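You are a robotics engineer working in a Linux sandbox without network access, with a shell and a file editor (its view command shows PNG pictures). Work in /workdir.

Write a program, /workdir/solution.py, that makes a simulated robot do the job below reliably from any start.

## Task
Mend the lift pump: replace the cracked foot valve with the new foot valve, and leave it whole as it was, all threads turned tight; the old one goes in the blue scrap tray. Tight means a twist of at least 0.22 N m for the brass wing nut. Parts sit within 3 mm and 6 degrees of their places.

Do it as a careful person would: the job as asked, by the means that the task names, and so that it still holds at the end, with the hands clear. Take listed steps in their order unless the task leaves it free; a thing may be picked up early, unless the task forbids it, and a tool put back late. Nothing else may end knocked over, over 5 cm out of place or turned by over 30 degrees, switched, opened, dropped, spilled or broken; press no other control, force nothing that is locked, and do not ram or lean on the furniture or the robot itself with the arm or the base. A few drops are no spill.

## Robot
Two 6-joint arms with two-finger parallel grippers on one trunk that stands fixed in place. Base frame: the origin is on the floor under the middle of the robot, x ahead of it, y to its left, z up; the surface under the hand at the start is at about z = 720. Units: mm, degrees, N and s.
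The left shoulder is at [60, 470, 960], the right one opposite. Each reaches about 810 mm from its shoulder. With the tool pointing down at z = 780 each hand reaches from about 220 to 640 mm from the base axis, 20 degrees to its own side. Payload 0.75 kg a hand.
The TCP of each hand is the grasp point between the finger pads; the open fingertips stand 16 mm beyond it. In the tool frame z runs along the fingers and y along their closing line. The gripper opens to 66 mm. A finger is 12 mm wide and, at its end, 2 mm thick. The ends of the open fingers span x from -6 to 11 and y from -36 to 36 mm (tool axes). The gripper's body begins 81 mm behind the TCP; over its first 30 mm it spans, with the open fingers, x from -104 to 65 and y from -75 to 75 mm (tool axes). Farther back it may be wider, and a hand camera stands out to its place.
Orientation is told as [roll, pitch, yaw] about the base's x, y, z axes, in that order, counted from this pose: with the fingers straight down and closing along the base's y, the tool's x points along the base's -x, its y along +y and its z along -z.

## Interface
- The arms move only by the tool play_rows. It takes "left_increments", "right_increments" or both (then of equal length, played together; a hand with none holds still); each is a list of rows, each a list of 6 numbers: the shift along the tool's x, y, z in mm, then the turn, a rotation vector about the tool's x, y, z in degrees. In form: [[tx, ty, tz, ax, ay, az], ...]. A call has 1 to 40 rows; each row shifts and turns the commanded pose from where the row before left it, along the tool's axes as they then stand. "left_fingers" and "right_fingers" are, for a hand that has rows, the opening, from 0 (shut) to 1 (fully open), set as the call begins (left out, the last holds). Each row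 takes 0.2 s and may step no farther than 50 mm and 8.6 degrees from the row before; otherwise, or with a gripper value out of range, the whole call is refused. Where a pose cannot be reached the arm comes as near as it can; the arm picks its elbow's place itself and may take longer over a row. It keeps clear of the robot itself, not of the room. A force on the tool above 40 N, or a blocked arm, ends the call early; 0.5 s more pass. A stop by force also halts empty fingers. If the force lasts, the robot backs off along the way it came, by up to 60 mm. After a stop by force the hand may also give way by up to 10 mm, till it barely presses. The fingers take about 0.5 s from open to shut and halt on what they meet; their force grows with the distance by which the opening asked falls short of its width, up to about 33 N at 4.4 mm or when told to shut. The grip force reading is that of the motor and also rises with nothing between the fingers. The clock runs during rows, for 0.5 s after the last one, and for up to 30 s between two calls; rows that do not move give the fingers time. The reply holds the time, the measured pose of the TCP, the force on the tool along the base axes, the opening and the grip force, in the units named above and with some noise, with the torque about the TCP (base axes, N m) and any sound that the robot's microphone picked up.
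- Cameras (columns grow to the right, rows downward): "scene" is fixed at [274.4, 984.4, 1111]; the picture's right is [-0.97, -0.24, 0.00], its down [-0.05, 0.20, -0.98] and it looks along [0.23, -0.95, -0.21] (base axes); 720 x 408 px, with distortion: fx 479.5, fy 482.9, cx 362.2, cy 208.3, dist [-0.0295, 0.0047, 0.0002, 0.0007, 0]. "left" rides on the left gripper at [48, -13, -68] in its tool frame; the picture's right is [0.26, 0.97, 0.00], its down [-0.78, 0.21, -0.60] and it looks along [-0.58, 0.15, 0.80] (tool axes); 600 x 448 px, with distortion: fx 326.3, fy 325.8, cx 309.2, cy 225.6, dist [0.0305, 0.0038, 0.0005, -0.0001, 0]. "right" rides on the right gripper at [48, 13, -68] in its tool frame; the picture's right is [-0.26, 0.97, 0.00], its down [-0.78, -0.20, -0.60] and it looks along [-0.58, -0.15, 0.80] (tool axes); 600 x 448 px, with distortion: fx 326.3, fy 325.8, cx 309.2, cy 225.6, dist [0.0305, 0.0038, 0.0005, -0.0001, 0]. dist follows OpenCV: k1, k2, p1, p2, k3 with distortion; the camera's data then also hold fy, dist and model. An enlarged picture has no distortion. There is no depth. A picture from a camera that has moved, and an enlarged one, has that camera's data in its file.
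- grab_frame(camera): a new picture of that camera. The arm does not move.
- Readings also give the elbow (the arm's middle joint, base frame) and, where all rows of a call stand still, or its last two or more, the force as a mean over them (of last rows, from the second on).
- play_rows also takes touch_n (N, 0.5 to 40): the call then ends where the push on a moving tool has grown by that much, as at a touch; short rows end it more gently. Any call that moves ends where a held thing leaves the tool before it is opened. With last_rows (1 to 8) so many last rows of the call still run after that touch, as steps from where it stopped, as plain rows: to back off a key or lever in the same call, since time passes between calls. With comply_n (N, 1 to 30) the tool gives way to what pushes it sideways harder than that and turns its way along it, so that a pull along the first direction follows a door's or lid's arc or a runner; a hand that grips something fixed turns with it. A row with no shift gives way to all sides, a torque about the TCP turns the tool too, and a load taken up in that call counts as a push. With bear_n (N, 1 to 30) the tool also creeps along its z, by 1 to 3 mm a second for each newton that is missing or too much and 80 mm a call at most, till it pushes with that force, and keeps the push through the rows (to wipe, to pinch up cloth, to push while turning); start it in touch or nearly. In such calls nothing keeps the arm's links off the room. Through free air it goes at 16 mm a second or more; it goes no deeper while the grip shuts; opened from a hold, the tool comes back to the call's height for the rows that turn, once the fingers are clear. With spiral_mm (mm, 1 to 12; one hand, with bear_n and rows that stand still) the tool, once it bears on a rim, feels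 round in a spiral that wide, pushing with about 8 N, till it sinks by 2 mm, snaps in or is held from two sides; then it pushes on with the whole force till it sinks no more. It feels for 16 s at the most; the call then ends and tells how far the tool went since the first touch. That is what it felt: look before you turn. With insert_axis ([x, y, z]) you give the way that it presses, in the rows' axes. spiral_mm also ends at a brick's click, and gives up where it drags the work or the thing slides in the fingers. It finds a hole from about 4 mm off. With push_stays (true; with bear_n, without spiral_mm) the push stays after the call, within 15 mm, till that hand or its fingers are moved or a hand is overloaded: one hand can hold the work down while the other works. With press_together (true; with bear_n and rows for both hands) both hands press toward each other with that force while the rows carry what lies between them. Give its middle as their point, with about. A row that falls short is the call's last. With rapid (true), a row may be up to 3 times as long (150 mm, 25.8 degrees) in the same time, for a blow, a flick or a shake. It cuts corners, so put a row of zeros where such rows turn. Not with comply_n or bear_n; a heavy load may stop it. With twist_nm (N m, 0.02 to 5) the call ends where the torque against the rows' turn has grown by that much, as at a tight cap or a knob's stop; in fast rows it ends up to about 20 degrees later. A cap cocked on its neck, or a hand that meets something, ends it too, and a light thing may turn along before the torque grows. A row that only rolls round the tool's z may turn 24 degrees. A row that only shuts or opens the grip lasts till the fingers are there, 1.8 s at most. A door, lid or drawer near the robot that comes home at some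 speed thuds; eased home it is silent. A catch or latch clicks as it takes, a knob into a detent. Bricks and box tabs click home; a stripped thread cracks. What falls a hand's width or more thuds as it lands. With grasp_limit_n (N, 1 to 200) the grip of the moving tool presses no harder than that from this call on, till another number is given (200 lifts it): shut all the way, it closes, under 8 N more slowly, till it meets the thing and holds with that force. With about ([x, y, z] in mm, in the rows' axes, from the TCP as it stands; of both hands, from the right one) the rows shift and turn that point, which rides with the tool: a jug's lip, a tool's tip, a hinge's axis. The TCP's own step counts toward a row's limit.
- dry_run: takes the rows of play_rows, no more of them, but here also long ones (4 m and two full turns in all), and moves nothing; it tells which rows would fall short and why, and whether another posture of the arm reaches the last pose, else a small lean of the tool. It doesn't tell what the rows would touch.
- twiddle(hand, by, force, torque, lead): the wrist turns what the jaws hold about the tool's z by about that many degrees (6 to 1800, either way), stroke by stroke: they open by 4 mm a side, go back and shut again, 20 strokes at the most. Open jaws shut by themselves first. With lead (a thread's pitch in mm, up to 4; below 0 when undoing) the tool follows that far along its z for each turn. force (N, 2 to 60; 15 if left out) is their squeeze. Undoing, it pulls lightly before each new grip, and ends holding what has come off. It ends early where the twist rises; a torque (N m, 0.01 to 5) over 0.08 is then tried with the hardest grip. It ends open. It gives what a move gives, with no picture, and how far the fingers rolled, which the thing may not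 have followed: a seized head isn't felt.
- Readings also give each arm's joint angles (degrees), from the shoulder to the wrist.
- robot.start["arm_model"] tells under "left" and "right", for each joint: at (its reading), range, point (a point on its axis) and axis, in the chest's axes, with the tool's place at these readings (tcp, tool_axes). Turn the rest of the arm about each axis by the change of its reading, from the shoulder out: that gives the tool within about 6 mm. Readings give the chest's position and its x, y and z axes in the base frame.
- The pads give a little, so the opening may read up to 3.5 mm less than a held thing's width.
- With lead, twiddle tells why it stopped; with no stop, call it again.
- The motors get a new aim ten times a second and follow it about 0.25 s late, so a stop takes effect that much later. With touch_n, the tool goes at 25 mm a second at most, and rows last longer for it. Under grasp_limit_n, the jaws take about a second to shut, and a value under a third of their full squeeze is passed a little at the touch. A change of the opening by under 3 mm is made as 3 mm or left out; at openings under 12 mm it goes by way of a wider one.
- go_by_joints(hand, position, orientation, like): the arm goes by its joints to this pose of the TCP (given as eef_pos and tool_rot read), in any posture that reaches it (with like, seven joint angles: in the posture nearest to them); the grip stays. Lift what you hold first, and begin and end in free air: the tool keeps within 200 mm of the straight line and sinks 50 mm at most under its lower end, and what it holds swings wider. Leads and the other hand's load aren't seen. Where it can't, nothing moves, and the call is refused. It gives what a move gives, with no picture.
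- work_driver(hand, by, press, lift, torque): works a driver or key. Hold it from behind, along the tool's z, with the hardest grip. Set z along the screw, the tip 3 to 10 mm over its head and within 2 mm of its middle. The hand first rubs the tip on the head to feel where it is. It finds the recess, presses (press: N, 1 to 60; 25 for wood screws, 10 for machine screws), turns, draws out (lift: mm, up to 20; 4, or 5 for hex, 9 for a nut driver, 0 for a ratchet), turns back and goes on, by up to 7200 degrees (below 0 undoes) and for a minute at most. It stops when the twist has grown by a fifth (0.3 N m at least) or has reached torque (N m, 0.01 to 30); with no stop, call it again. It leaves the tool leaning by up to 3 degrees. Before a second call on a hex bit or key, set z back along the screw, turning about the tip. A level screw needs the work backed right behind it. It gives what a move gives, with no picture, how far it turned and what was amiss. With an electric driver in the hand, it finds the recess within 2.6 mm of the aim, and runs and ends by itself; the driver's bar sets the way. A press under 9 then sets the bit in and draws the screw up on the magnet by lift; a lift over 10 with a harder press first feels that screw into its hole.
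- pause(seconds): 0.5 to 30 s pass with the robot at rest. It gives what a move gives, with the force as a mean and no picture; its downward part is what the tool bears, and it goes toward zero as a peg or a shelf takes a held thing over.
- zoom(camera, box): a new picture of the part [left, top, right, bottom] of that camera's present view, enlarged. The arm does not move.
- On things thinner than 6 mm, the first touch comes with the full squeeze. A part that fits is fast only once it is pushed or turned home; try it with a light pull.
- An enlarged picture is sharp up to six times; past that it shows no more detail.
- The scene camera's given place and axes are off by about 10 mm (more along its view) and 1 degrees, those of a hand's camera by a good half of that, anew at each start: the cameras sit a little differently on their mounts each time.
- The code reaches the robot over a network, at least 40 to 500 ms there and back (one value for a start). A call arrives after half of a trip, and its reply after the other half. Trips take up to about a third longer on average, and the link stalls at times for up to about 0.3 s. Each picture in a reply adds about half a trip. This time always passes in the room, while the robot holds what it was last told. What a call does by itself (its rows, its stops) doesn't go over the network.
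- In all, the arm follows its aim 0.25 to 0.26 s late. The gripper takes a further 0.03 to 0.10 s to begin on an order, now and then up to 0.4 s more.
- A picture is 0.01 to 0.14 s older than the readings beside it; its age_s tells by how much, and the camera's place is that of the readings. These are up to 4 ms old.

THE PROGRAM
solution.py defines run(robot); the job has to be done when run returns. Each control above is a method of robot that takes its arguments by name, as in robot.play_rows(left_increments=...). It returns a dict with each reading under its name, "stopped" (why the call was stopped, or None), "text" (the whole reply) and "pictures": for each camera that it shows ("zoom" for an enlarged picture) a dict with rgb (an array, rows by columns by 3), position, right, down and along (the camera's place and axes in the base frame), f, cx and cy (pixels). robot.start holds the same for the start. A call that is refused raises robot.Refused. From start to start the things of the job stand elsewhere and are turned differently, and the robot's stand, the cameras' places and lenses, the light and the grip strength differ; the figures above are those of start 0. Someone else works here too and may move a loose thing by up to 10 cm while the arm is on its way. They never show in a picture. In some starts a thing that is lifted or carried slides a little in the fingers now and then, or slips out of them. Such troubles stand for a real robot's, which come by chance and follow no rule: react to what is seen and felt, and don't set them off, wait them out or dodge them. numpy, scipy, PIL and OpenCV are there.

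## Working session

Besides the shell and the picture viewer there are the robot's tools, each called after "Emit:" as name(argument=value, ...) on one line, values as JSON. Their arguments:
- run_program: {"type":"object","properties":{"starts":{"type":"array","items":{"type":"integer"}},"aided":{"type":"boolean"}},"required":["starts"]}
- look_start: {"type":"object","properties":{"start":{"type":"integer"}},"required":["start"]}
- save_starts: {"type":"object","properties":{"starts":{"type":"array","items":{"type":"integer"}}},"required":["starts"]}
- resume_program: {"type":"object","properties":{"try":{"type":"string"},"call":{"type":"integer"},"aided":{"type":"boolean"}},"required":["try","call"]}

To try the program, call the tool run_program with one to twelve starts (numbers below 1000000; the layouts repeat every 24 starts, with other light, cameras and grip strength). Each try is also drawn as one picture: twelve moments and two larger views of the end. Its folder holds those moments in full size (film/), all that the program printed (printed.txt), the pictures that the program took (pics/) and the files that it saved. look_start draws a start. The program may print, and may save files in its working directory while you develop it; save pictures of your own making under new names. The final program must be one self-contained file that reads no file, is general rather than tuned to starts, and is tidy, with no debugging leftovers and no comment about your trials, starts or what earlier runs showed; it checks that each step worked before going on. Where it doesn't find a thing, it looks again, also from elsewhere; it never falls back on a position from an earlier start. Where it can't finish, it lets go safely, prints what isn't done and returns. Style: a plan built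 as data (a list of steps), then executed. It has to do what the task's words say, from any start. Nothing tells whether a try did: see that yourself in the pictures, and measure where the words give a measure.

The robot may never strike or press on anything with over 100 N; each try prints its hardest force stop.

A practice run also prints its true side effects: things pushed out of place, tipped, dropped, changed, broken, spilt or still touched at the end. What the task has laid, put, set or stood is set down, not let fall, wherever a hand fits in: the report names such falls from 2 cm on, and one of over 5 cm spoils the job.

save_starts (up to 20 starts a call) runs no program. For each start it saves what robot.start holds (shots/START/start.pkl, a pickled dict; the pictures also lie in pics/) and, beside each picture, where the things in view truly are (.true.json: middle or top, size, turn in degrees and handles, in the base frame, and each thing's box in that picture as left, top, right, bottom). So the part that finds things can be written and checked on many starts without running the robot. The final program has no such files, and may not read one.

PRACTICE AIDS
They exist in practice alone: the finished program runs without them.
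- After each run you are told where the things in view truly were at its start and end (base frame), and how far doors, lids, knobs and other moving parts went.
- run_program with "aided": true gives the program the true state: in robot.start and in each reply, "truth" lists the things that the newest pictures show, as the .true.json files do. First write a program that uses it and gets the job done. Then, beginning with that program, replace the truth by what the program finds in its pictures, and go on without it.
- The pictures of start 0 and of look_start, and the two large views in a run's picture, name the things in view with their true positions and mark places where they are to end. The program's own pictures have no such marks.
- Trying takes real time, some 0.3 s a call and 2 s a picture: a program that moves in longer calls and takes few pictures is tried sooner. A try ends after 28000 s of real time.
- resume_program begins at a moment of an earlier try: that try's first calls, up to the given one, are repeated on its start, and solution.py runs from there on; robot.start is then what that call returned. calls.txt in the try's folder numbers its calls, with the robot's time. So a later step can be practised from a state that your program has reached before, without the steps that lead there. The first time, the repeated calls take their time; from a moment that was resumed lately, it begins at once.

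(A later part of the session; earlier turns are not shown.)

```bash
cd /workdir && cat src/d_find.py src/e_arm.py
```

```text
# ---------------------------------------------------------------- finding things in a picture

def dots(r, z, paint, weight, n=8):
    return [(*point, paint, weight / n) for point in ring(r, z, n=n)]


# Where, about a thing's axis, its paints should (+) and should not (-) show, however it is turned.
MARKS = {
    "pump": [*(d for z in (50, 80, 110, 140) for d in dots(12, z, GREEN, 0.25, 4)), *dots(6, 197, RED, 0.6, 4),
             *dots(56, 20, WOOD, 0.7, 12), *dots(130, 90, GREEN, -0.7), *dots(130, 0, WOOD, -0.4)],
    "barrel": [*dots(20, 112, GREEN, 0.6), *dots(10, 50, GREEN, 0.4), *dots(90, 112, GREEN, -1)],
    "new valve": [*dots(4, 20, BRASS, 0.5), *dots(16, 10, LEATHER, 0.7), *dots(16, 10, WOOD, -0.3),
                  *dots(42, 4, LEATHER, -1, 12), *dots(42, 4, WOOD, 0.7, 12)],
    "old valve": [*dots(4, 20, GREEN, 0.5), *dots(16, 10, DARK, 0.7), *dots(42, 4, DARK, -1, 12)],
    "nut": [*dots(6, 9, BRASS, 1), *dots(22, 4, LEATHER, -0.6, 12), *dots(22, 4, WOOD, 0.5, 12), *dots(34, 9, BRASS, -1, 12)],
    "knob": [*dots(8, 22, RED, 1), *dots(38, 22, RED, -1, 12)],
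    "tray": [*dots(20, 15, BLUE, 0.4), *dots(42, 15, BLUE, 0.6), *dots(100, 15, BLUE, -1, 12)],
}

# How a loose part can rest: the headings worth trying when it stands, and its tilts and spins when it has fallen.
HEADINGS = {"barrel": range(0, 360, 30), "valve": [0], "nut": range(0, 180, 30), "knob": [0], "tray": range(0, 180, 30)}
FALLS = {"knob": [(73, 0), (90, 0), (180, 0)], "valve": [(133, 0), (180, 0)],
         "nut": [(44, 90), (90, 19), (90, -19), (121, 0), (180, 0)]}


def kind_of(name):
    return name.split()[-1]


def middle_of(name, T):
    return apply(T, (0, 0, BOUNDS[name].middle[2]))


def resting(name, T, place):
    """A part's pose, shifted so that its middle is over a place and its lowest point is at that height."""
    return shifted(T, np.subtract(place, (*middle_of(name, T)[:2], apply(T, SKINS[name])[:, 2].min())))


def rests(name, place):
    """Poses that a part may have at a place."""
    kind = kind_of(name)
    turns = [upright(0, 0, 0, heading) @ pose(turn=(0, tilt, 0)) @ upright(0, 0, 0, spin)
             for tilt, spin in [(0, 0), *FALLS.get(kind, ())]
             for heading in (range(0, 360, 36) if tilt % 180 else HEADINGS[kind])]
    return [resting(name, T, place) for T in turns]


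def stands(T):
    return tilt_of(T) < 25


def spots(view, camera, marks, middle, reach, step, shown=1.0):
    """The three places on the table, best first, where the colours of the shown pixels suit the marks."""
    run = np.arange(-reach, reach + 1, step)
    x, y = np.meshgrid(middle[0] + run, middle[1] + run)
    seen = apply(inv(camera), np.stack([x, y, 0 * x], -1))
    score, maps = np.zeros(x.shape, np.float32), view.maps * shown
    for *offset, paint, weight in marks:
        pixels = view.project(seen + np.array(offset) @ camera[:3, :3]).clip(-9, 2000)
        score += weight * sample(maps[paint], pixels) * view.inside(pixels, 0)
    score = cv2.GaussianBlur(score, (0, 0), 1.0)
    peaks = np.argwhere((score >= cv2.dilate(score, np.ones((9, 9)))) & (score > 0.2))
    return [(x[i, j], y[i, j]) for i, j in sorted(peaks, key=lambda p: -score[p[0], p[1]])[:3]]


def narrowing(view, distance, error):
    """How far, round by round, to seek edges that are at first off by about this many mm."""
    first = float(np.clip(error * view.focal[0] / distance, 4, 40))
    return [*np.geomspace(first, 2.5, 2 + int(np.log(first / 2.5) / 0.4)), 2]


def find_mount(views, nominal):
    """Where the camera sits on the hand, and how surely, from the fingers' outline at several openings."""
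    mount, root = nominal, np.diag([5, 5, 9, 0.45, 0.45, 0.45])
    starts = [np.array([x, 0, z, 0, 0, 0]) for x in (0, -1.3, 1.3) for z in (0, -1.2, 1.2)]
    for view, opening in views:
        def place(x):
            return finger_bodies(mount @ nudge(root @ x), opening)

        fit = max((Fit(view, place, 2, x, narrowing(view, 80, 9)) for x in starts), key=lambda f: f.count()[1])
        if fit.share() > 0.6:
            mount, root, starts = mount @ nudge(root @ fit.x), root @ np.linalg.cholesky(fit.cov), starts[:1]
    return (mount, root @ root.T) if len(starts) == 1 else None


WHOLE_PUMP = ["base", "barrel", "head", "knob"]


def find_pump(view, camera, doubt, middle, reach, yaws):
    """The best fit of the whole pump to a picture whose camera is off by about `doubt`, or None."""
    best, spread = None, np.r_[doubt, 15, 15, 15]
    for x0, y0 in spots(view, camera, MARKS["pump"], middle, reach, 6):
        reaches = narrowing(view, norm(camera[:3, 3] - (x0, y0, 80)), 24)
        for yaw in yaws:
            def pump(x, start=upright(x0, y0, 0, yaw)):
                return start @ upright(*(x * spread)[6:8], 0, x[8] * spread[8])

            def place(x):
                T = inv(camera @ nudge(x[:6] * spread[:6])) @ pump(x)
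                return [(SHAPES[name], T @ SEATS[name]) for name in WHOLE_PUMP]

            fit = Fit(view, place, len(WHOLE_PUMP), np.zeros(9), reaches)
            fit.pump, fit.camera = pump(fit.x), camera @ nudge(fit.x[:6] * spread[:6])
            if fit.count()[1] > 50 and (best is None or fit.share() > best.share()):
                best = fit
        if best and best.share() > 0.6:
            break
    return best if best and best.share() > 0.45 else None


# ---------------------------------------------------------------- the arm

class Trouble(Exception):
    """Something did not work."""


class Slip(Trouble):
    """A part has left the fingers."""


class Cramped(Trouble):
    """The hand has no room for its usual grasp."""


class Chain:
    """The arm's six joints as the robot describes them; the last counts to the left, seen from over the tool."""
    USED = [0, 1, 3, 4, 5, 6]

    def __init__(self, start, hand):
        model, chest = start["arm_model"][hand], np.array(start["chest position"], float)
        self.tool = pose(model["tcp"] + chest, Rot.from_matrix(np.array(model["tool_axes"]).T).as_rotvec(degrees=True))
        self.points, self.axes = np.array(model["point"])[self.USED] + chest, np.array(model["axis"])[self.USED]
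        self.signs = np.r_[np.ones(5), -np.sign(self.axes[5] @ self.tool[:3, 2])]
        self.zero, self.ranges = np.array(model["at"])[self.USED] * self.signs, np.array(model["range"])[self.USED]
        self.points[5], self.axes[5] = self.tool[:3, 3], -self.tool[:3, 2]
        self.axes /= norm(self.axes)[:, None]

    def forward(self, q):
        """The tool's pose and how it moves with each joint, per degree."""
        T, points, axes = np.eye(4), [], []
        turns = Rot.from_rotvec(self.axes * (q - self.zero)[:, None], degrees=True).as_matrix()
        for point, axis, R in zip(self.points, self.axes, turns):
            points.append(apply(T, point))
            axes.append(T[:3, :3] @ axis)
            joint = np.eye(4)
            joint[:3, :3], joint[:3, 3] = R, point - R @ point
            T = T @ joint
        T = T @ self.tool
        return T, np.vstack([np.radians(np.cross(axes, T[:3, 3] - points)).T, np.transpose(axes)])

    def spare(self, q):
        """How many degrees the joints keep from their ends, and the wrist from being straight."""
        return min((q - self.ranges[:, 0]).min(), (self.ranges[:, 1] - q).min(), q[4] * np.cos(np.radians(q[3])) - 8)

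    def inverse(self, goal, q):
        for _ in range(20):
            T, J = self.forward(q)
            step = np.linalg.solve(J.T @ J + 1e-4 * np.eye(6), J.T @ gap(T, goal))
            q = q + step / max(1.0, np.abs(step).max() / 20)
            if np.abs(step).max() < 1e-2:
                break
        return q


class Calibration:
    """A Kalman filter for where the hand and its camera truly are, given the joint readings."""
    STAND, ZEROS, SAG, MOUNT, LOCAL = slice(0, 6), slice(6, 11), slice(11, 14), slice(14, 20), slice(20, 26)
    LOCAL_SPREAD = np.array([0.6, 0.6, 0.6, 0.2, 0.2, 0.2])

    def __init__(self, chain, origin, mount, mount_cov):
        self.chain, self.stand0, self.mount0 = chain, inv(origin), mount
        self.x = np.zeros(26)
        self.cov = np.diag(np.r_[25, 25, 4, 0.3, 0.3, 6, 1, 1.5, 2.5, 2.5, 2.5, 0.4, 0.4, 0.4,
                                 np.zeros(6), self.LOCAL_SPREAD] ** 2)
        self.cov[self.MOUNT, self.MOUNT] = mount_cov
        self.last_q = None

    def stand(self, x=None):
        """The robot's base frame in the world."""
        return nudge((self.x if x is None else x)[self.STAND]) @ self.stand0

    def mount(self, x=None):
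        """The camera on the hand."""
        return self.mount0 @ nudge((self.x if x is None else x)[self.MOUNT])

    def tool(self, q, x=None):
        x = self.x if x is None else x
        lever = self.chain.forward(q)[1][2, [1, 2, 4]] / 8
        bent = q + np.r_[0, x[self.ZEROS]]
        bent[[1, 2, 4]] += x[self.SAG] * lever
        return self.stand(x) @ self.chain.forward(bent)[0] @ nudge(x[self.LOCAL])

    def camera(self, q, x=None):
        return self.tool(q, x) @ self.mount(x)

    def joints(self, goal, q):
        """The readings near q, but with the elbow bent, at which the tool will truly be at the goal."""
        q = np.r_[q[:2], max(q[2], 25), q[3:]]
        for _ in range(3):
            q = self.chain.inverse(self.chain.forward(q)[0] @ inv(self.tool(q)) @ goal, q)
        return q

    def expect(self, q):
        """The camera's pose at these readings, and a root of its covariance."""
        kept = 0.0 if self.last_q is None else np.exp(-0.05 - np.abs(q - self.last_q).max() / 25)
        fade = np.r_[np.ones(20), np.full(6, kept)]
        self.x, self.cov, self.last_q = self.x * fade, self.cov * np.outer(fade, fade), q
        self.cov[self.LOCAL, self.LOCAL] += np.diag(self.LOCAL_SPREAD ** 2) * (1 - kept ** 2)
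        camera = self.camera(q)
        self.slopes = np.array([six(inv(camera) @ self.camera(q, self.x + d)) for d in np.eye(26) * 1e-3]).T * 1e3
        self.root = np.linalg.cholesky(self.slopes @ self.cov @ self.slopes.T)
        return camera, self.root

    def learn(self, x, cov):
        """Takes in what a picture said of the pose last expected, in units of that root."""
        gain = self.cov @ np.linalg.solve(self.root, self.slopes).T
        self.x = self.x + gain @ x
        self.cov = self.cov - gain @ (np.eye(6) - cov) @ gain.T


class Arm:
    """Moves one arm to true poses.

    Each joint is a spring that sticks within a band. Its aim is the wanted reading, plus its droop, plus the
    band in the way it goes, plus the stretch that makes the tool push up or down with the wanted force.
    """
    BAND = np.array([0.33, 0.72, 0.5, 0.12, 0.2, 0.3])
    DROOP = np.array([0.0, -0.75, 0.4, 0.0, -0.45, 0.0])
    STIFFNESS = np.array([43.0, 265.0, 227.0, 20.0, 37.0, 22.0])  # N m a radian
    WRIST, REACH, ROLL = np.array([0.0, 0.0, -200.0]), 592.0, 171.0

    def __init__(self, robot, hand):
        self.robot, self.hand = robot, hand
        self.chain = Chain(robot.start, hand)
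        self.heard = []
        self.read(robot.start)
        self.aim, self.droop, self.way, self.load = self.q.copy(), self.DROOP.copy(), np.zeros(6), 0.0
        self.given_mount = inv(self.chain.forward(self.q)[0]) @ View(robot.start["pictures"][hand]).given
        self.calibration = Calibration(self.chain, upright(0, 0, TABLE_Z), self.given_mount, np.eye(6))

    def read(self, reply):
        self.reply = reply
        self.heard += re.findall(r"heard: (.*)", reply["text"])
        T = np.eye(4)
        T[:3, :3] = Rot.from_euler("xyz", self.reading("tool_rot"), degrees=True).as_matrix()
        T = shifted(T @ DOWN, self.reading("eef_pos"))
        q = self.reading("joint angles")[Chain.USED] * self.chain.signs
        there, J = self.chain.forward(q)
        weight = np.array([0.5, 0.5, 0.5, 0.7, 0.7, 0.7])
        self.q = q + np.linalg.lstsq(np.vstack([J * weight[:, None], np.eye(6)]),
                                     np.r_[gap(there, T) * weight, np.zeros(6)], rcond=None)[0]

    def reading(self, name):
        return np.array(self.reply[f"{self.hand}_{name}"], float)

    @property
    def opening(self):
        return float(self.reading("grip_width"))

    @property
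    def tool(self):
        return self.calibration.tool(self.q)

    @property
    def shoulder(self):
        return apply(self.calibration.stand(), self.chain.points[1])

    def picture(self):
        """A new view of the hand's camera, and the joint readings that go with it."""
        view = View(self.robot.grab_frame(camera=self.hand)["pictures"][self.hand])
        return view, self.chain.inverse(view.given @ inv(self.given_mount), self.q)

    def stretch(self, goal):
        return norm(apply(goal, self.WRIST) - self.shoulder)

    def azimuth(self, point):
        to = np.asarray(point)[:2] - self.shoulder[:2]
        return np.degrees(np.arctan2(to[1], to[0]))

    def roll_at(self, goal):
        """About what the last joint reads at a pose."""
        bias = self.calibration.x[Calibration.ZEROS][-1]
        return wrap(yaw_of(goal) - self.azimuth(apply(goal, self.WRIST)) - bias)

    def can_take(self, goal):
        """Whether the joints keep well clear of their ends at a pose."""
        return self.chain.spare(self.calibration.joints(goal, np.r_[self.q[:3], 0, 80, self.roll_at(goal)])) > 10

    def within_reach(self, goal):
        """The pose, leant outward about the fingertips by as much as the arm needs to reach it."""
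        pivot = upright(*apply(goal, TIP), self.azimuth(goal[:3, 3]))
        for _ in range(30):
            excess = self.stretch(goal) - self.REACH
            if excess < 0.02:
                return goal
            goal = pivot @ pose(turn=(0, -min(excess / 3.8, 3), 0)) @ inv(pivot) @ goal
            if lean_of(goal) > 60:
                break
        raise Trouble("a place is out of reach")

    def play(self, aims, opening=None, **options):
        """Plays rows through these joint aims. Gives why it stopped, if it did."""
        if opening is not None:
            options[f"{self.hand}_fingers"] = float(np.clip(opening / FULL_OPENING, 0, 1))
        last, steps = self.aim, []
        for aim in aims:
            whole = six(inv(self.chain.forward(last)[0]) @ self.chain.forward(aim)[0])
            only_roll = np.abs(aim - last)[:5].max() < 1e-9
            rows = abs(aim - last)[5] / 23 if only_roll else max(norm(whole[:3]) / 45, norm(whole[3:]) / 8)
            steps += list(np.linspace(last, aim, max(1, int(np.ceil(rows))) + 1)[1:])
            last = aim
        poses = [self.chain.forward(q)[0] for q in [self.aim] + steps]
        rows = [np.round(six(inv(a) @ b), 5).tolist() for a, b in zip(poses, poses[1:])]
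        for first in range(0, len(rows), 40):
            self.read(self.robot.play_rows(**{f"{self.hand}_increments": rows[first:first + 40]}, **options))
            self.aim = steps[min(first + 40, len(steps)) - 1]
            if self.reply["stopped"]:
                self.aim, self.way = self.q.copy(), np.zeros(6)
                self.droop = np.clip(self.droop, self.DROOP - 0.5, self.DROOP + 0.5)
                if "left the tool" in self.reply["stopped"]:
                    raise Slip("a part slipped out of the fingers")
                return self.reply["stopped"]
            if "out of reach" in self.reply["text"]:
                self.aim, self.way = self.q + self.offset(self.q), np.zeros(6)
                return "out of reach"
        return None

    def line(self, start, goal, speed):
        """Poses a row apart on the straight way between two; between far different leans the tool comes upright."""
        shift, swings = goal[:3, 3] - start[:3, 3], (swing_of(start), swing_of(goal))
        level = [pose(turn=-swing) @ T for swing, T in zip(swings, (start, goal))]
        spin = wrap(yaw_of(level[1]) - yaw_of(level[0]))
        spin += 360 * np.round((self.roll_at(level[1]) - self.roll_at(level[0]) - spin) / 360)
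        change = norm(swings[1] - swings[0])
        dip = ramp(change, 20, 40)
        n = int(np.ceil(max(norm(shift) / (speed * 0.2), abs(spin) / 7.5, change * (1 + dip) / 3, 1e-3) * 1.3))
        t = np.arange(1, n + 1) / n
        for s in t - 0.3 * np.sin(2 * np.pi * t) / (2 * np.pi):
            swing = (swings[0] * (1 - s) + swings[1] * s) * (1 - dip * np.sin(np.pi * s))
            between = pose(turn=swing) @ upright(0, 0, 0, spin * s) @ level[0]
            between[:3, 3] = start[:3, 3] + shift * s
            yield self.within_reach(between)

    def path(self, goals, speed):
        """Joint readings along straight lines through the goals."""
        path = [self.q]
        for start, goal in zip([self.tool, *goals], goals):
            for between in self.line(start, goal, speed):
                path.append(self.calibration.joints(between, path[-1]))
        if min(map(self.chain.spare, path[1:])) < min(self.chain.spare(self.q), 0) - 1:
            raise Trouble("the joints cannot go that way")
        return path[1:]

    def offset(self, q, lift=0.0):
        """What to add to the readings q to hold them against the droop, the load and this further force."""
        return self.droop + (self.load + lift) * self.chain.forward(q)[1][2] * 3.283 / self.STIFFNESS

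    def follow(self, path, opening=None, learn=0.0, **options):
        """Plays a path of readings. In free air it may learn how far the joints hang back, where that moves the tool."""
        aims, anchor, run = [], self.q.copy(), np.zeros(6)
        for before, q, after in zip([self.q] + path, path, path[1:] + path[-1:]):
            going = np.abs(after - anchor) > 0.1
            way = np.where(going, np.sign(after - anchor), self.way)
            anchor, run = np.where(going, q, anchor), np.where(way == self.way, run, 0) + np.abs(q - before)
            self.way = way
            aims.append(q + self.offset(q) + way * self.BAND)
        stopped = self.play(aims + aims[-1:], opening, **options)
        if not stopped:
            _, effects, ways = np.linalg.svd(self.chain.forward(self.q)[1])
            telling = ways[effects > 0.4]
            self.droop += learn * (run > 0.5) * (telling.T @ telling @ (path[-1] - self.q))
        return stopped

    def move(self, *goals, speed=150.0, opening=None):
        """Goes through the goals in free air."""
        stopped = self.follow(self.path(goals, speed), opening, learn=0.5)
        if stopped:
            raise Trouble(f"the arm was stopped: {stopped}")
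        if norm(self.tool[:3, 3] - self.within_reach(goals[-1])[:3, 3]) > 15:
            raise Trouble("the arm did not get to where it was sent")

    def feel(self, *goals, speed=30.0):
        """Goes through the goals as far as what it touches lets it."""
        return self.follow(self.path(goals, speed))

    def settle(self, goal, within=0.7, tries=3):
        """Comes down on a goal in free air, all joints running, till the readings agree with it."""
        for _ in range(tries):
            off = gap(self.tool, goal)
            if norm(off[:2]) < within and abs(off[2]) < 2 and norm(off[3:]) < 0.8:
                return
            q = self.calibration.joints(goal, self.q)
            back = self.calibration.joints(self.within_reach(raised(goal, 15)), q) - q
            back = np.where(back < -0.05, -1, 1) * np.maximum(np.abs(back), 0.8)
            start = [self.q + (q + back - self.q) * s for s in (0.5, 1)]
            stopped = self.follow(start + [q + back * s for s in (1, 0.85, 0.6, 0.35, 0.15, 0.04, 0)], learn=0.85)
            if stopped:
                raise Trouble(f"the arm was stopped: {stopped}")

    def touch_up(self, goal):
        """Makes good what the joints' friction has left of a way to a goal, but presses on nothing hard."""
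        for _ in range(8):
            off = apply(goal, TIP) - apply(self.tool, TIP)
            if norm(off[:2]) < 1.6 and abs(off[2]) < 1.8:
                return
            J = self.calibration.stand()[:3, :3] @ self.chain.forward(self.q)[1][:3]
            strain, most = J @ (self.aim - self.q - self.offset(self.q)), 1.5 * np.abs(J) @ self.BAND + 2
            slack = (strain * off < 0) & (np.abs(off) > 1.5)
            step = np.clip(strain * ~slack + off, -most, most) - strain
            if norm(step) < 0.7 or self.play([self.aim + np.linalg.pinv(J) @ step] * 2):
                return

    def rub(self, radius):
        """Goes round in a widening spiral and comes back to the middle."""
        tool, turns = self.tool, np.arange(1, 25) / 8
        reach = radius * np.minimum(0.25 + turns / 2.5, (3 - turns) * 2).clip(0, 1)
        goals = [shifted(tool, (r * np.cos(a), r * np.sin(a), 0)) for r, a in zip(reach, 2 * np.pi * turns)]
        self.follow([self.calibration.joints(goal, self.q) for goal in goals])

    def bear(self, lift, rows=3, over=None):
        """Pulls up (or, below zero, pushes down) with this force from where the tool stands, or plumb over a pose."""
        start = self.tool if over is None else raised(over, self.tool[2, 3] - over[2, 3])
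        q = self.calibration.joints(self.within_reach(start), self.q)
        push = self.chain.forward(q)[1][2]
        self.way = np.where(np.abs(push) > 1.5, np.sign(lift * push), 0.0)
        aim = q + self.offset(q, lift) + self.way * self.BAND
        return self.play([*np.linspace(self.aim, aim, rows + 1)[1:], aim])

    def relax(self):
        self.bear(0.0, 1)

    def roll(self, angle, step=23.0, **options):
        """Turns the last joint alone; above zero is to the left, seen from above."""
        n, self.way[5] = int(np.ceil(abs(angle) / step)), np.sign(angle)
        return self.play([self.aim + np.eye(6)[5] * angle * k / n for k in range(1, n + 1)], **options)

    def grip(self, opening, **options):
        self.play([self.aim] * 3, opening, **options)
        return self.opening
```

```bash
cd /workdir && cat build.sh dev.py hooks.py scen.py rp.py w2.py sm.sh ln.sh st.sh ed.py
```

```text
#!/bin/bash
# usage: build.sh 'python code of run()'
cd /workdir; cat src/[a-h]_*.py dev.py hooks.py > solution.py; echo "$1" >> solution.py; python -m py_compile solution.py
# development helpers: logging proxy, overlays
import pickle, os, sys, time
OUT=open('log.txt','w') if os.getcwd()!='/workdir' else sys.stdout
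def log(*a):
    print(*[np.round(x,2) if isinstance(x,(np.ndarray,float,np.floating)) else x for x in a],file=OUT,flush=True)
np.set_printoptions(suppress=True,linewidth=200,precision=2)
class Proxy:
    def __init__(s,robot): s.pump=None; s.r=robot; s.start=robot.start; s.Refused=robot.Refused; s.n=0; s.truth={}; s.calls=[]; s.see(robot.start)
    def see(s,r):
        for t in r.get('truth') or []:
            if 'centre' in t: s.truth.setdefault(t['name'],[]).append(t)
    def __getattr__(s,name):
        def f(**k):
            r=getattr(s.r,name)(**k); s.n+=1; s.truth={} if r.get('truth') else s.truth; s.see(r)

            extra=[l for l in r['text'].split('\n') if not l.startswith(('left_','right_','chest','clock','left joints','right joints','taken'))]
            if extra and name!='zoom': log(f'   [{s.n}] {name}:',' | '.join(extra))
            return r
        return f
def draw(fit,s=1):
    l=fit.outline; im=cv2.resize(l.view.rgb[...,::-1],None,fx=s,fy=s,interpolation=cv2.INTER_CUBIC)
    for u,ok in zip(l.view.project(l.placed(fit.bodies)),fit.hits):
        cv2.circle(im,tuple(np.round(((u+.5)*s-.5)*16).astype(int)),12,(255,255,0) if ok else (255,0,255),-1,cv2.LINE_AA,4)
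    return im
def wire(view,bodies,s=2,im=None):
    if im is None: im=cv2.resize(view.rgb[...,::-1],None,fx=s,fy=s,interpolation=cv2.INTER_CUBIC)
    for hulls,T in bodies:
        o=inv(T)[:3,3]
        for h in hulls:
            a,b=h.points[h.outline(o).T]
            if not len(a) or h.paint==DARK: continue
            P=np.vstack([p+(q-p)*np.linspace(0,1,2+int(np.linalg.norm(q-p)*1.0))[:,None] for p,q in zip(a,b)])
            C=apply(T,P);d=np.linalg.norm(C,axis=1);k=cast(bodies,C/d[:,None])[0]>d-0.7
            for u in view.project(C[k&(C[:,2]>10)]):
                if abs(u).max()<3000: cv2.circle(im,tuple(np.round(((u+.5)*s-.5)*16).astype(int)),8,(255,255,0),-1,cv2.LINE_AA,4)
    return im
def szoom(robot,P,half,name,cam=None):
    c=cam or robot.start['pictures']['scene'];d=np.array(P)-c['position'];z=d@c['along'];u=c['cx']+c['f']*(d@c['right'])/z;v=c['cy']+c['f']*(d@c['down'])/z;h=half*c['f']/z
    r=robot.zoom(camera='scene',box=[int(max(0,u-h*1.76)),int(max(0,v-h)),int(min(720,u+h*1.76)),int(min(408,v+h))])
    cv2.imwrite(f'z{robot.n:04d}_{name}.png',r['pictures']['zoom']['rgb'][...,::-1]);return r

# ---- dev hooks
import traceback
PUMP=[None]
def truth_now(job,only=None,near=None):
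    r=job.arm.robot
    for n,ts in r.truth.items():
        for t in ts:
            if r.pump is None and n=='pump head': r.pump=upright(*t['centre'][:2],720,t['yaw']+90)
    if r.pump is None: return
    for n,ts in r.truth.items():
        if any(w in n for w in only or ('pump','valve','wing','tray')):
            for t in ts:
                p=apply(inv(r.pump),t['centre'])
                if near is None or len(ts)==1 or norm(p[:2]-near[:2,3])<60: log('        truth',n,p[:2],'z',np.array(t['foot_top_z'])-720,'yaw',wrap(t['yaw']+90-yaw_of(r.pump)),'tilt',t['tilt'])
_play=Arm.play
def play(a,aims,opening=None,**o):
    s=_play(a,aims,opening,**o);T=a.tool;who='<'.join(f.name for f in traceback.extract_stack()[-5:-1][::-1] if f.name not in('follow','play','run','attempt','<module>'))
    log(f'[{a.robot.n}] t={a.reply["clock"]:.0f}',who,'tips',apply(T,(0,0,16)),'yaw',round(yaw_of(T)),'q6',round(a.q[5]),'lean',round(lean_of(T),1),'lag',a.aim-a.q,'F',np.round(a.reading('ft_force')).astype(int),'Tz',a.reading('wrist_torque')[2],'w',a.opening,*([s] if s else []))
    return s
Arm.play=play
_fit=Bench.fit
def fit_(b,*a,**k):
    f=_fit(b,*a,**k);b._fits.append(f);return f
_look=Bench.look
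def look(b,loose,error=4.0,guesses=({},),shot=None,eye=None):
    shot=shot or b.arm.picture();cal=b.arm.calibration;x0=cal.camera(shot[1]);b._fits=[]
    who=traceback.extract_stack()[-2].name;b.arm.robot.looks=getattr(b.arm.robot,'__dict__').get('looks',0)+1
    if RECORD and (not any(s is ON_ROD for s in loose.values()) or b.arm.robot.looks%4==0):
        v=shot[0];names={id(globals()[k]):k for k in ('SEATED','SHIFTED','ON_ROD','SLIDING','ON_TABLE','RIDING','HANGING','IN_HAND') if k in globals()}
        pickle.dump(dict(bench=_plain(b),arm=_plain(b.arm),png=cv2.imencode('.png',v.rgb)[1],focal=v.focal,centre=v.centre,q=shot[1],loose={k:names.get(id(s),s) for k,s in loose.items()},error=error,guesses=guesses,eye=eye,who=who,truth=b.arm.robot.truth,pump=b.arm.robot.pump),open(f'look{b.arm.robot.n:04d}_{b.arm.robot.looks}.pkl','wb'))
    t=time.process_time()
    seen=_look(b,loose,error,guesses,shot,eye);fits=b._fits;b._fits=[]
    first=max([f for f in fits if f.names[0]==fits[0].names[0]],key=lambda f:f.merit(f.own[f.names[0]])+3*(f is fits[0]));n=b.arm.robot.n;who='<'.join(f.name for f in traceback.extract_stack()[-6:-1][::-1] if f.name[0]!='<')
    log(f'[{n}] LOOK',who,seen,'cam',six(inv(x0)@cal.camera(shot[1])),{m:first.count(i) for i,m in enumerate(first.names)},f'{time.process_time()-t:.1f}s')
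    for m in list(loose)[:2 if b.riders(HAND) else 1]:
        if m in seen: log('       ',m,np.r_[b.where(m)[:3,3],yaw_of(b.where(m))],'tilt',round(tilt_of(b.where(m))),b.where(m)[:2,2]*57.3,*(['hold',b.places[m][:3,3],b.places[m][:2,2]*57.3] if b.carriers.get(m)==HAND else []))
    if loose: truth_now(b,[kind_of(m) for m in [list(loose)[0],*b.riders(list(loose)[0])]],b.where(list(loose)[0]) if list(loose)[0] in b.places else None)
    tag=f'{n:04d}_{(list(loose) or ["base"])[0].replace(" ","")}'
    cv2.imwrite(f'f{tag}.jpg',draw(first),[1,88])
    return seen
Bench.fit,Bench.look=fit_,look
def _plain(o):
    if isinstance(o,Proxy): return ('@robot',)
    if isinstance(o,Grip): return ('@grip',*o)
    if type(o).__name__ in ('Bench','Arm','Chain','Calibration','Job'): return ('@obj',type(o).__name__,{k:_plain(v) for k,v in o.__dict__.items() if not(k=='arm' and type(o).__name__=='Bench')})
    if isinstance(o,dict): return {k:_plain(v) for k,v in o.items() if k!='pictures'}
    return o
def _live(o,robot):
    if isinstance(o,tuple) and len(o) and isinstance(o[0],str) and o[0]=='@robot': return robot
    if isinstance(o,tuple) and len(o) and isinstance(o[0],str) and o[0]=='@grip': return Grip(*o[1:])
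    if isinstance(o,tuple) and len(o) and isinstance(o[0],str) and o[0]=='@obj':
        x=object.__new__(globals()[o[1]]);x.__dict__.update({k:_live(v,robot) for k,v in o[2].items()});return x
    if isinstance(o,dict): return {k:_live(v,robot) for k,v in o.items()}
    return o
def ckpt(job,name):
    r=job.arm.robot
    pickle.dump((_plain(job),r.n,r.start['pictures']['scene'],r.pump),open(f'ck_{name}.pkl','wb'));log('CKPT',name,'call',r.n)
def restore(robot,path):
    d,n,scene,pump=pickle.load(open(path,'rb'));robot=Proxy(robot);robot.n=n;robot.pump=pump
    robot.start=dict(robot.start);robot.start['pictures']={**(robot.start.get('pictures') or {}),'scene':scene}
    job=_live(d,robot);job.bench.arm=job.arm
    return job
def peek(job,P,half,name):
    return szoom(job.arm.robot,apply(inv(job.arm.calibration.stand()),P),half,name)
def peek_hand(job,half,name,up=80):
    r=job.arm.robot;v=View(r.start['pictures']['scene']);T=job.arm.tool
    if not hasattr(job,'_fix'):
        f=find_pump(v,raised(v.given,-720),[10,10,12,1,1,1],(500,0),550,range(0,360,45));job._fix=inv(f.pump)@f.camera@inv(v.given)
    P=apply(inv(job._fix),T[:3,3]+[0,0,up]);z=View(szoom(r,P,half,name)['pictures']['zoom']);C=inv(job._fix@z.given)
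    pickle.dump(dict(rgb=z.rgb,focal=z.focal,centre=z.centre,C=C,tool=T,opening=job.arm.opening),open(f'hand{r.n:04d}.pkl','wb'))
def dev_run(robot,path=None,first=0,last=99,tries=6,plan=None):
    t0=time.time()
    job=restore(robot,path) if path else Job(start_looking(Proxy(robot)))
    for i,(words,step,*things) in list(enumerate(plan or PLAN))[first:last+1]:
        ckpt(job,i);log('=====',i,words,f'real {time.time()-t0:.0f}')
        for k in range(tries):
            try:
                if k: job.recover(trouble,k%2==0)
                step(job,*things);break
            except Exception as e:
                trouble=e;log('TROUBLE',i,repr(e));log(traceback.format_exc());print('trouble',i,e);ckpt(job,f'fail{i}_{k}')
                try: peek(job,job.arm.tool[:3,3]*[1,1,0]+[0,0,110],170,'trouble')
                except Exception: pass
                if not isinstance(e,Trouble): return job
        else: print('failed',i,words);return job
    ckpt(job,i+1);log(f'real {time.time()-t0:.0f}');print('done');return job
START=int(os.getcwd().split('start')[-1]) if 'start' in os.getcwd() else 0
RECORD=True
def dropper(name,x,y,h,lean=0):
    done=[]
    def step(job):
        if not done:
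            job.pick_up(name)
            T=job.easiest(name,[T for T in [upright(x,y,h,yaw)@pose(turn=(0,lean,0)) for yaw in range(0,360,20)] if job.arm.can_take(job.tool_for(name,T))])
            job.bench.travel(job.tool_for(name,T));done.append(1)
            job.arm.play([job.arm.aim]*6,66);raise Slip('dev drop')
        job.park(name);log('STOOD',name);truth_now(job,[kind_of(name)])
    return (f'drop {name} {x} {y} {h} {lean}',step)
def drops(name,n,seed):
    r=np.random.default_rng(seed);out=[]
    for k in range(n):
        x,y=[(-110,r.uniform(-120,120)),(r.uniform(-60,0),r.choice([-1,1])*r.uniform(75,130)),(-150,r.uniform(-100,100))][k%3]
        out.append(dropper(name,round(x),round(y),round(r.uniform(60,170)) if k%3!=1 else 190,round(r.uniform(-30,30)) if k%3!=1 else 0))
    return out
def low_drops(name,n,seed):
    r=np.random.default_rng(seed)
    return [dropper(name,round(r.uniform(-170,-120)),round(r.uniform(-100,100)),round(r.uniform(18,45)),round(r.choice([-1,1])*r.uniform(35,48))) for k in range(n)]
def rod_drops(name,n,seed):
    r=np.random.default_rng(seed);S=SEATS[name][:3,3];top={'nut':168,'knob':196,'valve':55}[kind_of(name)]
    return [dropper(name,round(S[0]+r.normal(0,2+3*(k%2))),round(S[1]+r.normal(0,2+4*(k%2))-8*(k%2)*np.sign(S[1])),round(top+r.uniform(0,28))) for k in range(n)]
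# offline replay helpers
import sys,glob,pickle
src=open('/workdir/solution.py').read();exec(src)
RECORD=False
class FakeRobot:
    n=0;truth={};pump=None
def load(f):
    r=pickle.load(open(f,'rb'));rob=FakeRobot();b=_live(r['bench'],rob);b.arm=_live(r['arm'],rob);rob.truth=r['truth'];rob.pump=r['pump']
    if not hasattr(b.arm.chain,'ranges'): b.arm.chain.ranges=np.array([[-175,175],[-104,70],[2,178],[-175,175],[-105,126],[-175,175.]])
    if not hasattr(b.arm.chain,'signs'): b.arm.chain.signs=np.ones(6)
    v=object.__new__(View);v.focal,v.centre=r['focal'],r['centre'];v.rgb=cv2.imdecode(r['png'],1);v.size=np.array(v.rgb.shape[1::-1])
    v.image=cv2.GaussianBlur(v.rgb.astype(np.float32),(0,0),.6);v.maps=paint_maps(v.image)
    j=Job(b.arm);j.bench=b;r['loose']={k:globals()[s] if isinstance(s,str) else s for k,s in r['loose'].items()}
    return j,(v,r['q']),r
Bench.look=_look;Bench.fit=_fit
def loadck(f):
    d,n,scene,pump=pickle.load(open(f,'rb'));job=_live(d,FakeRobot());job.bench.arm=job.arm;return job
import sys; sys.path.insert(0,'/workdir')
from rp import *
import rp
def tr(r,n):
    t=r['truth'].get(n)
    if not t: return None
    t=t[0];p=apply(inv(r['pump']),t['centre']);yaw=wrap(t['yaw']+90-yaw_of(r['pump']))
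    if 'barrel' in n: p=p+23*np.array([np.cos(np.radians(yaw)),np.sin(np.radians(yaw)),0])
    return np.r_[p[:2],yaw]
alts=[np.array(a) for a in ([.4,.4,.3,.3,.3,3],[1.2,1.2,.3,.3,.3,6],[2.5,2.5,.3,.3,.3,10])]
res=[]
for pat in sys.argv[2:]:
  fs=[]
  for f in sorted(glob.glob(f'runs/{pat}/look*.pkl')):
    r=pickle.load(open(f,'rb'))
    if isinstance(r['loose'].get('head'),str) and r['loose']['head']=='RIDING': fs.append(f)
  for f in fs[::int(sys.argv[1])]:
    line=f[5:]+' '
    for a in alts:
        j,shot,r=load(f);b=j.bench;loose=dict(r['loose'],head=a)
        seen=b.look(loose,r['error'],r['guesses'],shot)
        e=[]
        for n in('barrel','head'):
            t=tr(r,'pump '+n);T=b.where(n)
            e+=[norm(T[:2,3]-t[:2]),abs(wrap(yaw_of(T)-t[2],180 if n=='head' else 360))] if t is not None and n in seen else [np.nan]*2
        line+=' | '+' '.join(f'{x:5.1f}' for x in e)
    print(line,r['who'],flush=True)
#!/bin/bash
# summary of a run
for d in $(ls -d runs/$1_* | sort -V); do echo "== $d $(grep ===== $d/log.txt | tail -1) $(grep -c . $d/calls.txt) calls"; grep "TROUBLE\|heard\|left the tool;\|went since" $d/log.txt | grep -v "heard: pop$\|heard: snap$\|^\[" | cut -c1-150; done
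#!/bin/bash
# usage: ln.sh rundir a,b : compact log by line numbers
sed -n $2p runs/$1/log.txt | grep -v "^  File\|^    [a-z~_]\|^Traceback\|^$\|CKPT\|^<run\|^ *[~^]*$" | sed -E "s/ +/ /g; s/\[ /[/g; s/ \]/]/g; s/cam \[[^]]*\]//; s/'//g; s/<dev_run//; s/sight<locate<is_still_there<//" | ( [ -n "$LAG" ] && cat || sed -E 's/lag \[[^]]*\]//' ) | grep -v "the hardest at [0-9]* N$" | cut -c1-${W:-160}
#!/bin/bash
# usage: st.sh rundir step [first-trouble-only] : log of one step
n=$(grep -n "===== $2 " runs/$1/log.txt | head -1| cut -d: -f1); m=$(grep -n "${3:-===== $(($2+1)) }" runs/$1/log.txt | head -1| cut -d: -f1)
./ln.sh $1 $n,${m:-99999}
def sub(path, old, new):
    s=open(path).read()
    assert s.count(old)==1, (path, old, s.count(old))
    open(path,'w').write(s.replace(old,new))
def between(path, a, b, new):
    s=open(path).read()
    assert s.count(a)==1, (path,a,s.count(a))
    i=s.index(a); j=s.index(b,i) if b else len(s)
    open(path,'w').write(s[:i]+new+s[j:])
```

```bash
cd /workdir && for d in runs/039_* runs/035_* runs/033_*; do [ -f $d/log.txt ] && echo "$d $(grep 'shut_on' $d/log.txt | awk '$NF>50 && $NF<60' | sed -E 's/.* t=([0-9]+).*yaw (-?[0-9]+) q6 (-?[0-9]+) lean ([0-9.]+).*/(t\1 yaw \2 q6 \3 l \4)/' | tr '\n' ' ')"; done; grep -n "CKPT\|TROUBLE" runs/039_start65/log.txt | tail -20;  grep -n "CKPT\|TROUBLE" runs/039_start98/log.txt | head -30
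```

```text
runs/039_start127 (t792 yaw 57 q6 -19 l 5.5) (t908 yaw 67 q6 -29 l 6.2) 
runs/039_start151 (t991 yaw 122 q6 49 l 5.9) (t1123 yaw 67 q6 -34 l 6.1) 
runs/039_start175 (t835 yaw 122 q6 48 l 5.4) (t972 yaw 62 q6 -35 l 6.1) 
runs/039_start199 (t735 yaw 122 q6 48 l 5.6) (t865 yaw 68 q6 -32 l 5.9) (t910 yaw 58 q6 -19 l 5.0) 
runs/039_start223 (t768 yaw 121 q6 48 l 5.7) (t902 yaw 68 q6 -32 l 5.7) 
runs/039_start247 (t1049 yaw 122 q6 48 l 5.9) (t1085 yaw 58 q6 -18 l 6.3) (t1258 yaw 66 q6 -30 l 6.0) 
runs/039_start64 (t469 yaw 122 q6 152 l 0.2) (t602 yaw -8 q6 -22 l 0.2) 
runs/039_start65 (t540 yaw 58 q6 80 l 0.2) (t663 yaw -23 q6 -34 l 0.1) 
runs/039_start66 (t643 yaw -58 q6 -36 l 0.1) (t771 yaw -18 q6 -27 l 0.3) 
runs/039_start68 (t554 yaw 58 q6 79 l 0.2) (t681 yaw 104 q6 84 l 0.0) 
runs/039_start71 (t595 yaw 58 q6 79 l 0.3) (t756 yaw 94 q6 82 l 0.3) 
runs/039_start98 (t477 yaw 58 q6 80 l 0.2) (t775 yaw -128 q6 -103 l 0.1) (t816 yaw -78 q6 -94 l 0.2) (t855 yaw 4 q6 -14 l 0.5) 
runs/035_start40 (t513 yaw 122 q6 152 l 0.3) (t661 yaw 113 q6 94 l 0.1) 
runs/035_start41 (t447 yaw 123 q6 145 l 0.2) (t564 yaw -22 q6 -31 l 0.1) 
runs/035_start42 (t645 yaw 122 q6 143 l 0.1) (t826 yaw -23 q6 -34 l 0.5) 
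runs/035_start43 (t527 yaw 59 q6 76 l 0.0) (t881 yaw 114 q6 82 l 0.3) 
runs/035_start44 (t471 yaw 58 q6 79 l 0.2) (t597 yaw 103 q6 83 l 0.1) 
runs/035_start45 (t490 yaw 122 q6 144 l 0.3) (t621 yaw -29 q6 -33 l 0.2) (t757 yaw -65 q6 -43 l 0.2) 
runs/035_start46 (t472 yaw 123 q6 145 l 0.1) (t964 yaw -23 q6 -31 l 0.3) 
runs/035_start47 (t519 yaw 59 q6 79 l 0.4) (t631 yaw -21 q6 -31 l 0.2) 
runs/035_start48 (t509 yaw 58 q6 77 l 0.3) (t636 yaw -22 q6 -34 l 0.2) 
runs/035_start49 (t538 yaw 58 q6 75 l 0.3) (t669 yaw 88 q6 79 l 0.3) 
runs/035_start50 (t453 yaw 58 q6 80 l 0.4) 
runs/035_start51 (t521 yaw 123 q6 149 l 0.6) (t650 yaw 102 q6 87 l 0.3) 
runs/033_start16 
runs/033_start20 
runs/033_start21 
runs/033_start22 
runs/033_start23 (t500 yaw 90 q6 111 l 0.1) 
runs/033_start24 (t467 yaw 90 q6 110 l 0.3) (t591 yaw -56 q6 -68 l 0.1) 
runs/033_start31 (t739 yaw 90 q6 15 l 6.1) (t874 yaw 101 q6 7 l 6.1) 
runs/033_start5 
runs/033_start55 (t757 yaw 89 q6 14 l 6.5) (t896 yaw 101 q6 7 l 6.0) 
runs/033_start7 (t884 yaw 89 q6 15 l 6.2) (t1065 yaw 94 q6 -1 l 5.8) 
runs/033_start79 (t813 yaw 90 q6 14 l 6.1) (t959 yaw 95 q6 5 l 5.4) 
35:CKPT 3 call 18
68:CKPT 4 call 38
97:CKPT 5 call 59
249:CKPT 6 call 177
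449:CKPT 7 call 343
496:CKPT 8 call 366
552:CKPT 9 call 397
593:CKPT 10 call 419
618:TROUBLE 10 Slip('a part slipped out of the fingers')
639:CKPT fail10_0 call 429
823:TROUBLE 10 Trouble('the hand could not be lined up with the barrel')
841:CKPT fail10_1 call 468
1004:TROUBLE 10 Trouble('the hand could not be lined up with the barrel')
1022:CKPT fail10_2 call 506
1185:TROUBLE 10 Trouble('the hand could not be lined up with the barrel')
1203:CKPT fail10_3 call 544
1373:TROUBLE 10 Trouble('the hand could not be lined up with the barrel')
1391:CKPT fail10_4 call 585
1485:TROUBLE 10 Trouble('the hand could not be lined up with the barrel')
1503:CKPT fail10_5 call 613
2:CKPT 0 call 1
22:CKPT 1 call 12
28:CKPT 2 call 14
35:CKPT 3 call 18
68:CKPT 4 call 38
92:CKPT 5 call 54
225:CKPT 6 call 153
410:CKPT 7 call 305
437:TROUBLE 7 Slip('a part slipped out of the fingers')
464:CKPT fail7_0 call 317
591:CKPT 8 call 350
633:CKPT 9 call 371
719:CKPT 10 call 419
807:TROUBLE 10 Trouble('the barrel is not in the fingers as it should be')
822:CKPT fail10_0 call 439
834:TROUBLE 10 Trouble('the barrel is not in the fingers as it should be')
849:CKPT fail10_1 call 443
888:TROUBLE 10 Trouble('the barrel is not in the fingers as it should be')
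903:CKPT fail10_2 call 462
915:TROUBLE 10 Trouble('the barrel is not in the fingers as it should be')
930:CKPT fail10_3 call 466
1031:CKPT 11 call 511
1074:CKPT 12 call 537
1187:CKPT 13 call 624
1249:CKPT 14 call 661
1414:CKPT 15 call 797
1437:CKPT 16 call 811
1462:CKPT 17 call 827
1504:CKPT 18 call 851
1515:CKPT 19 call 858
```

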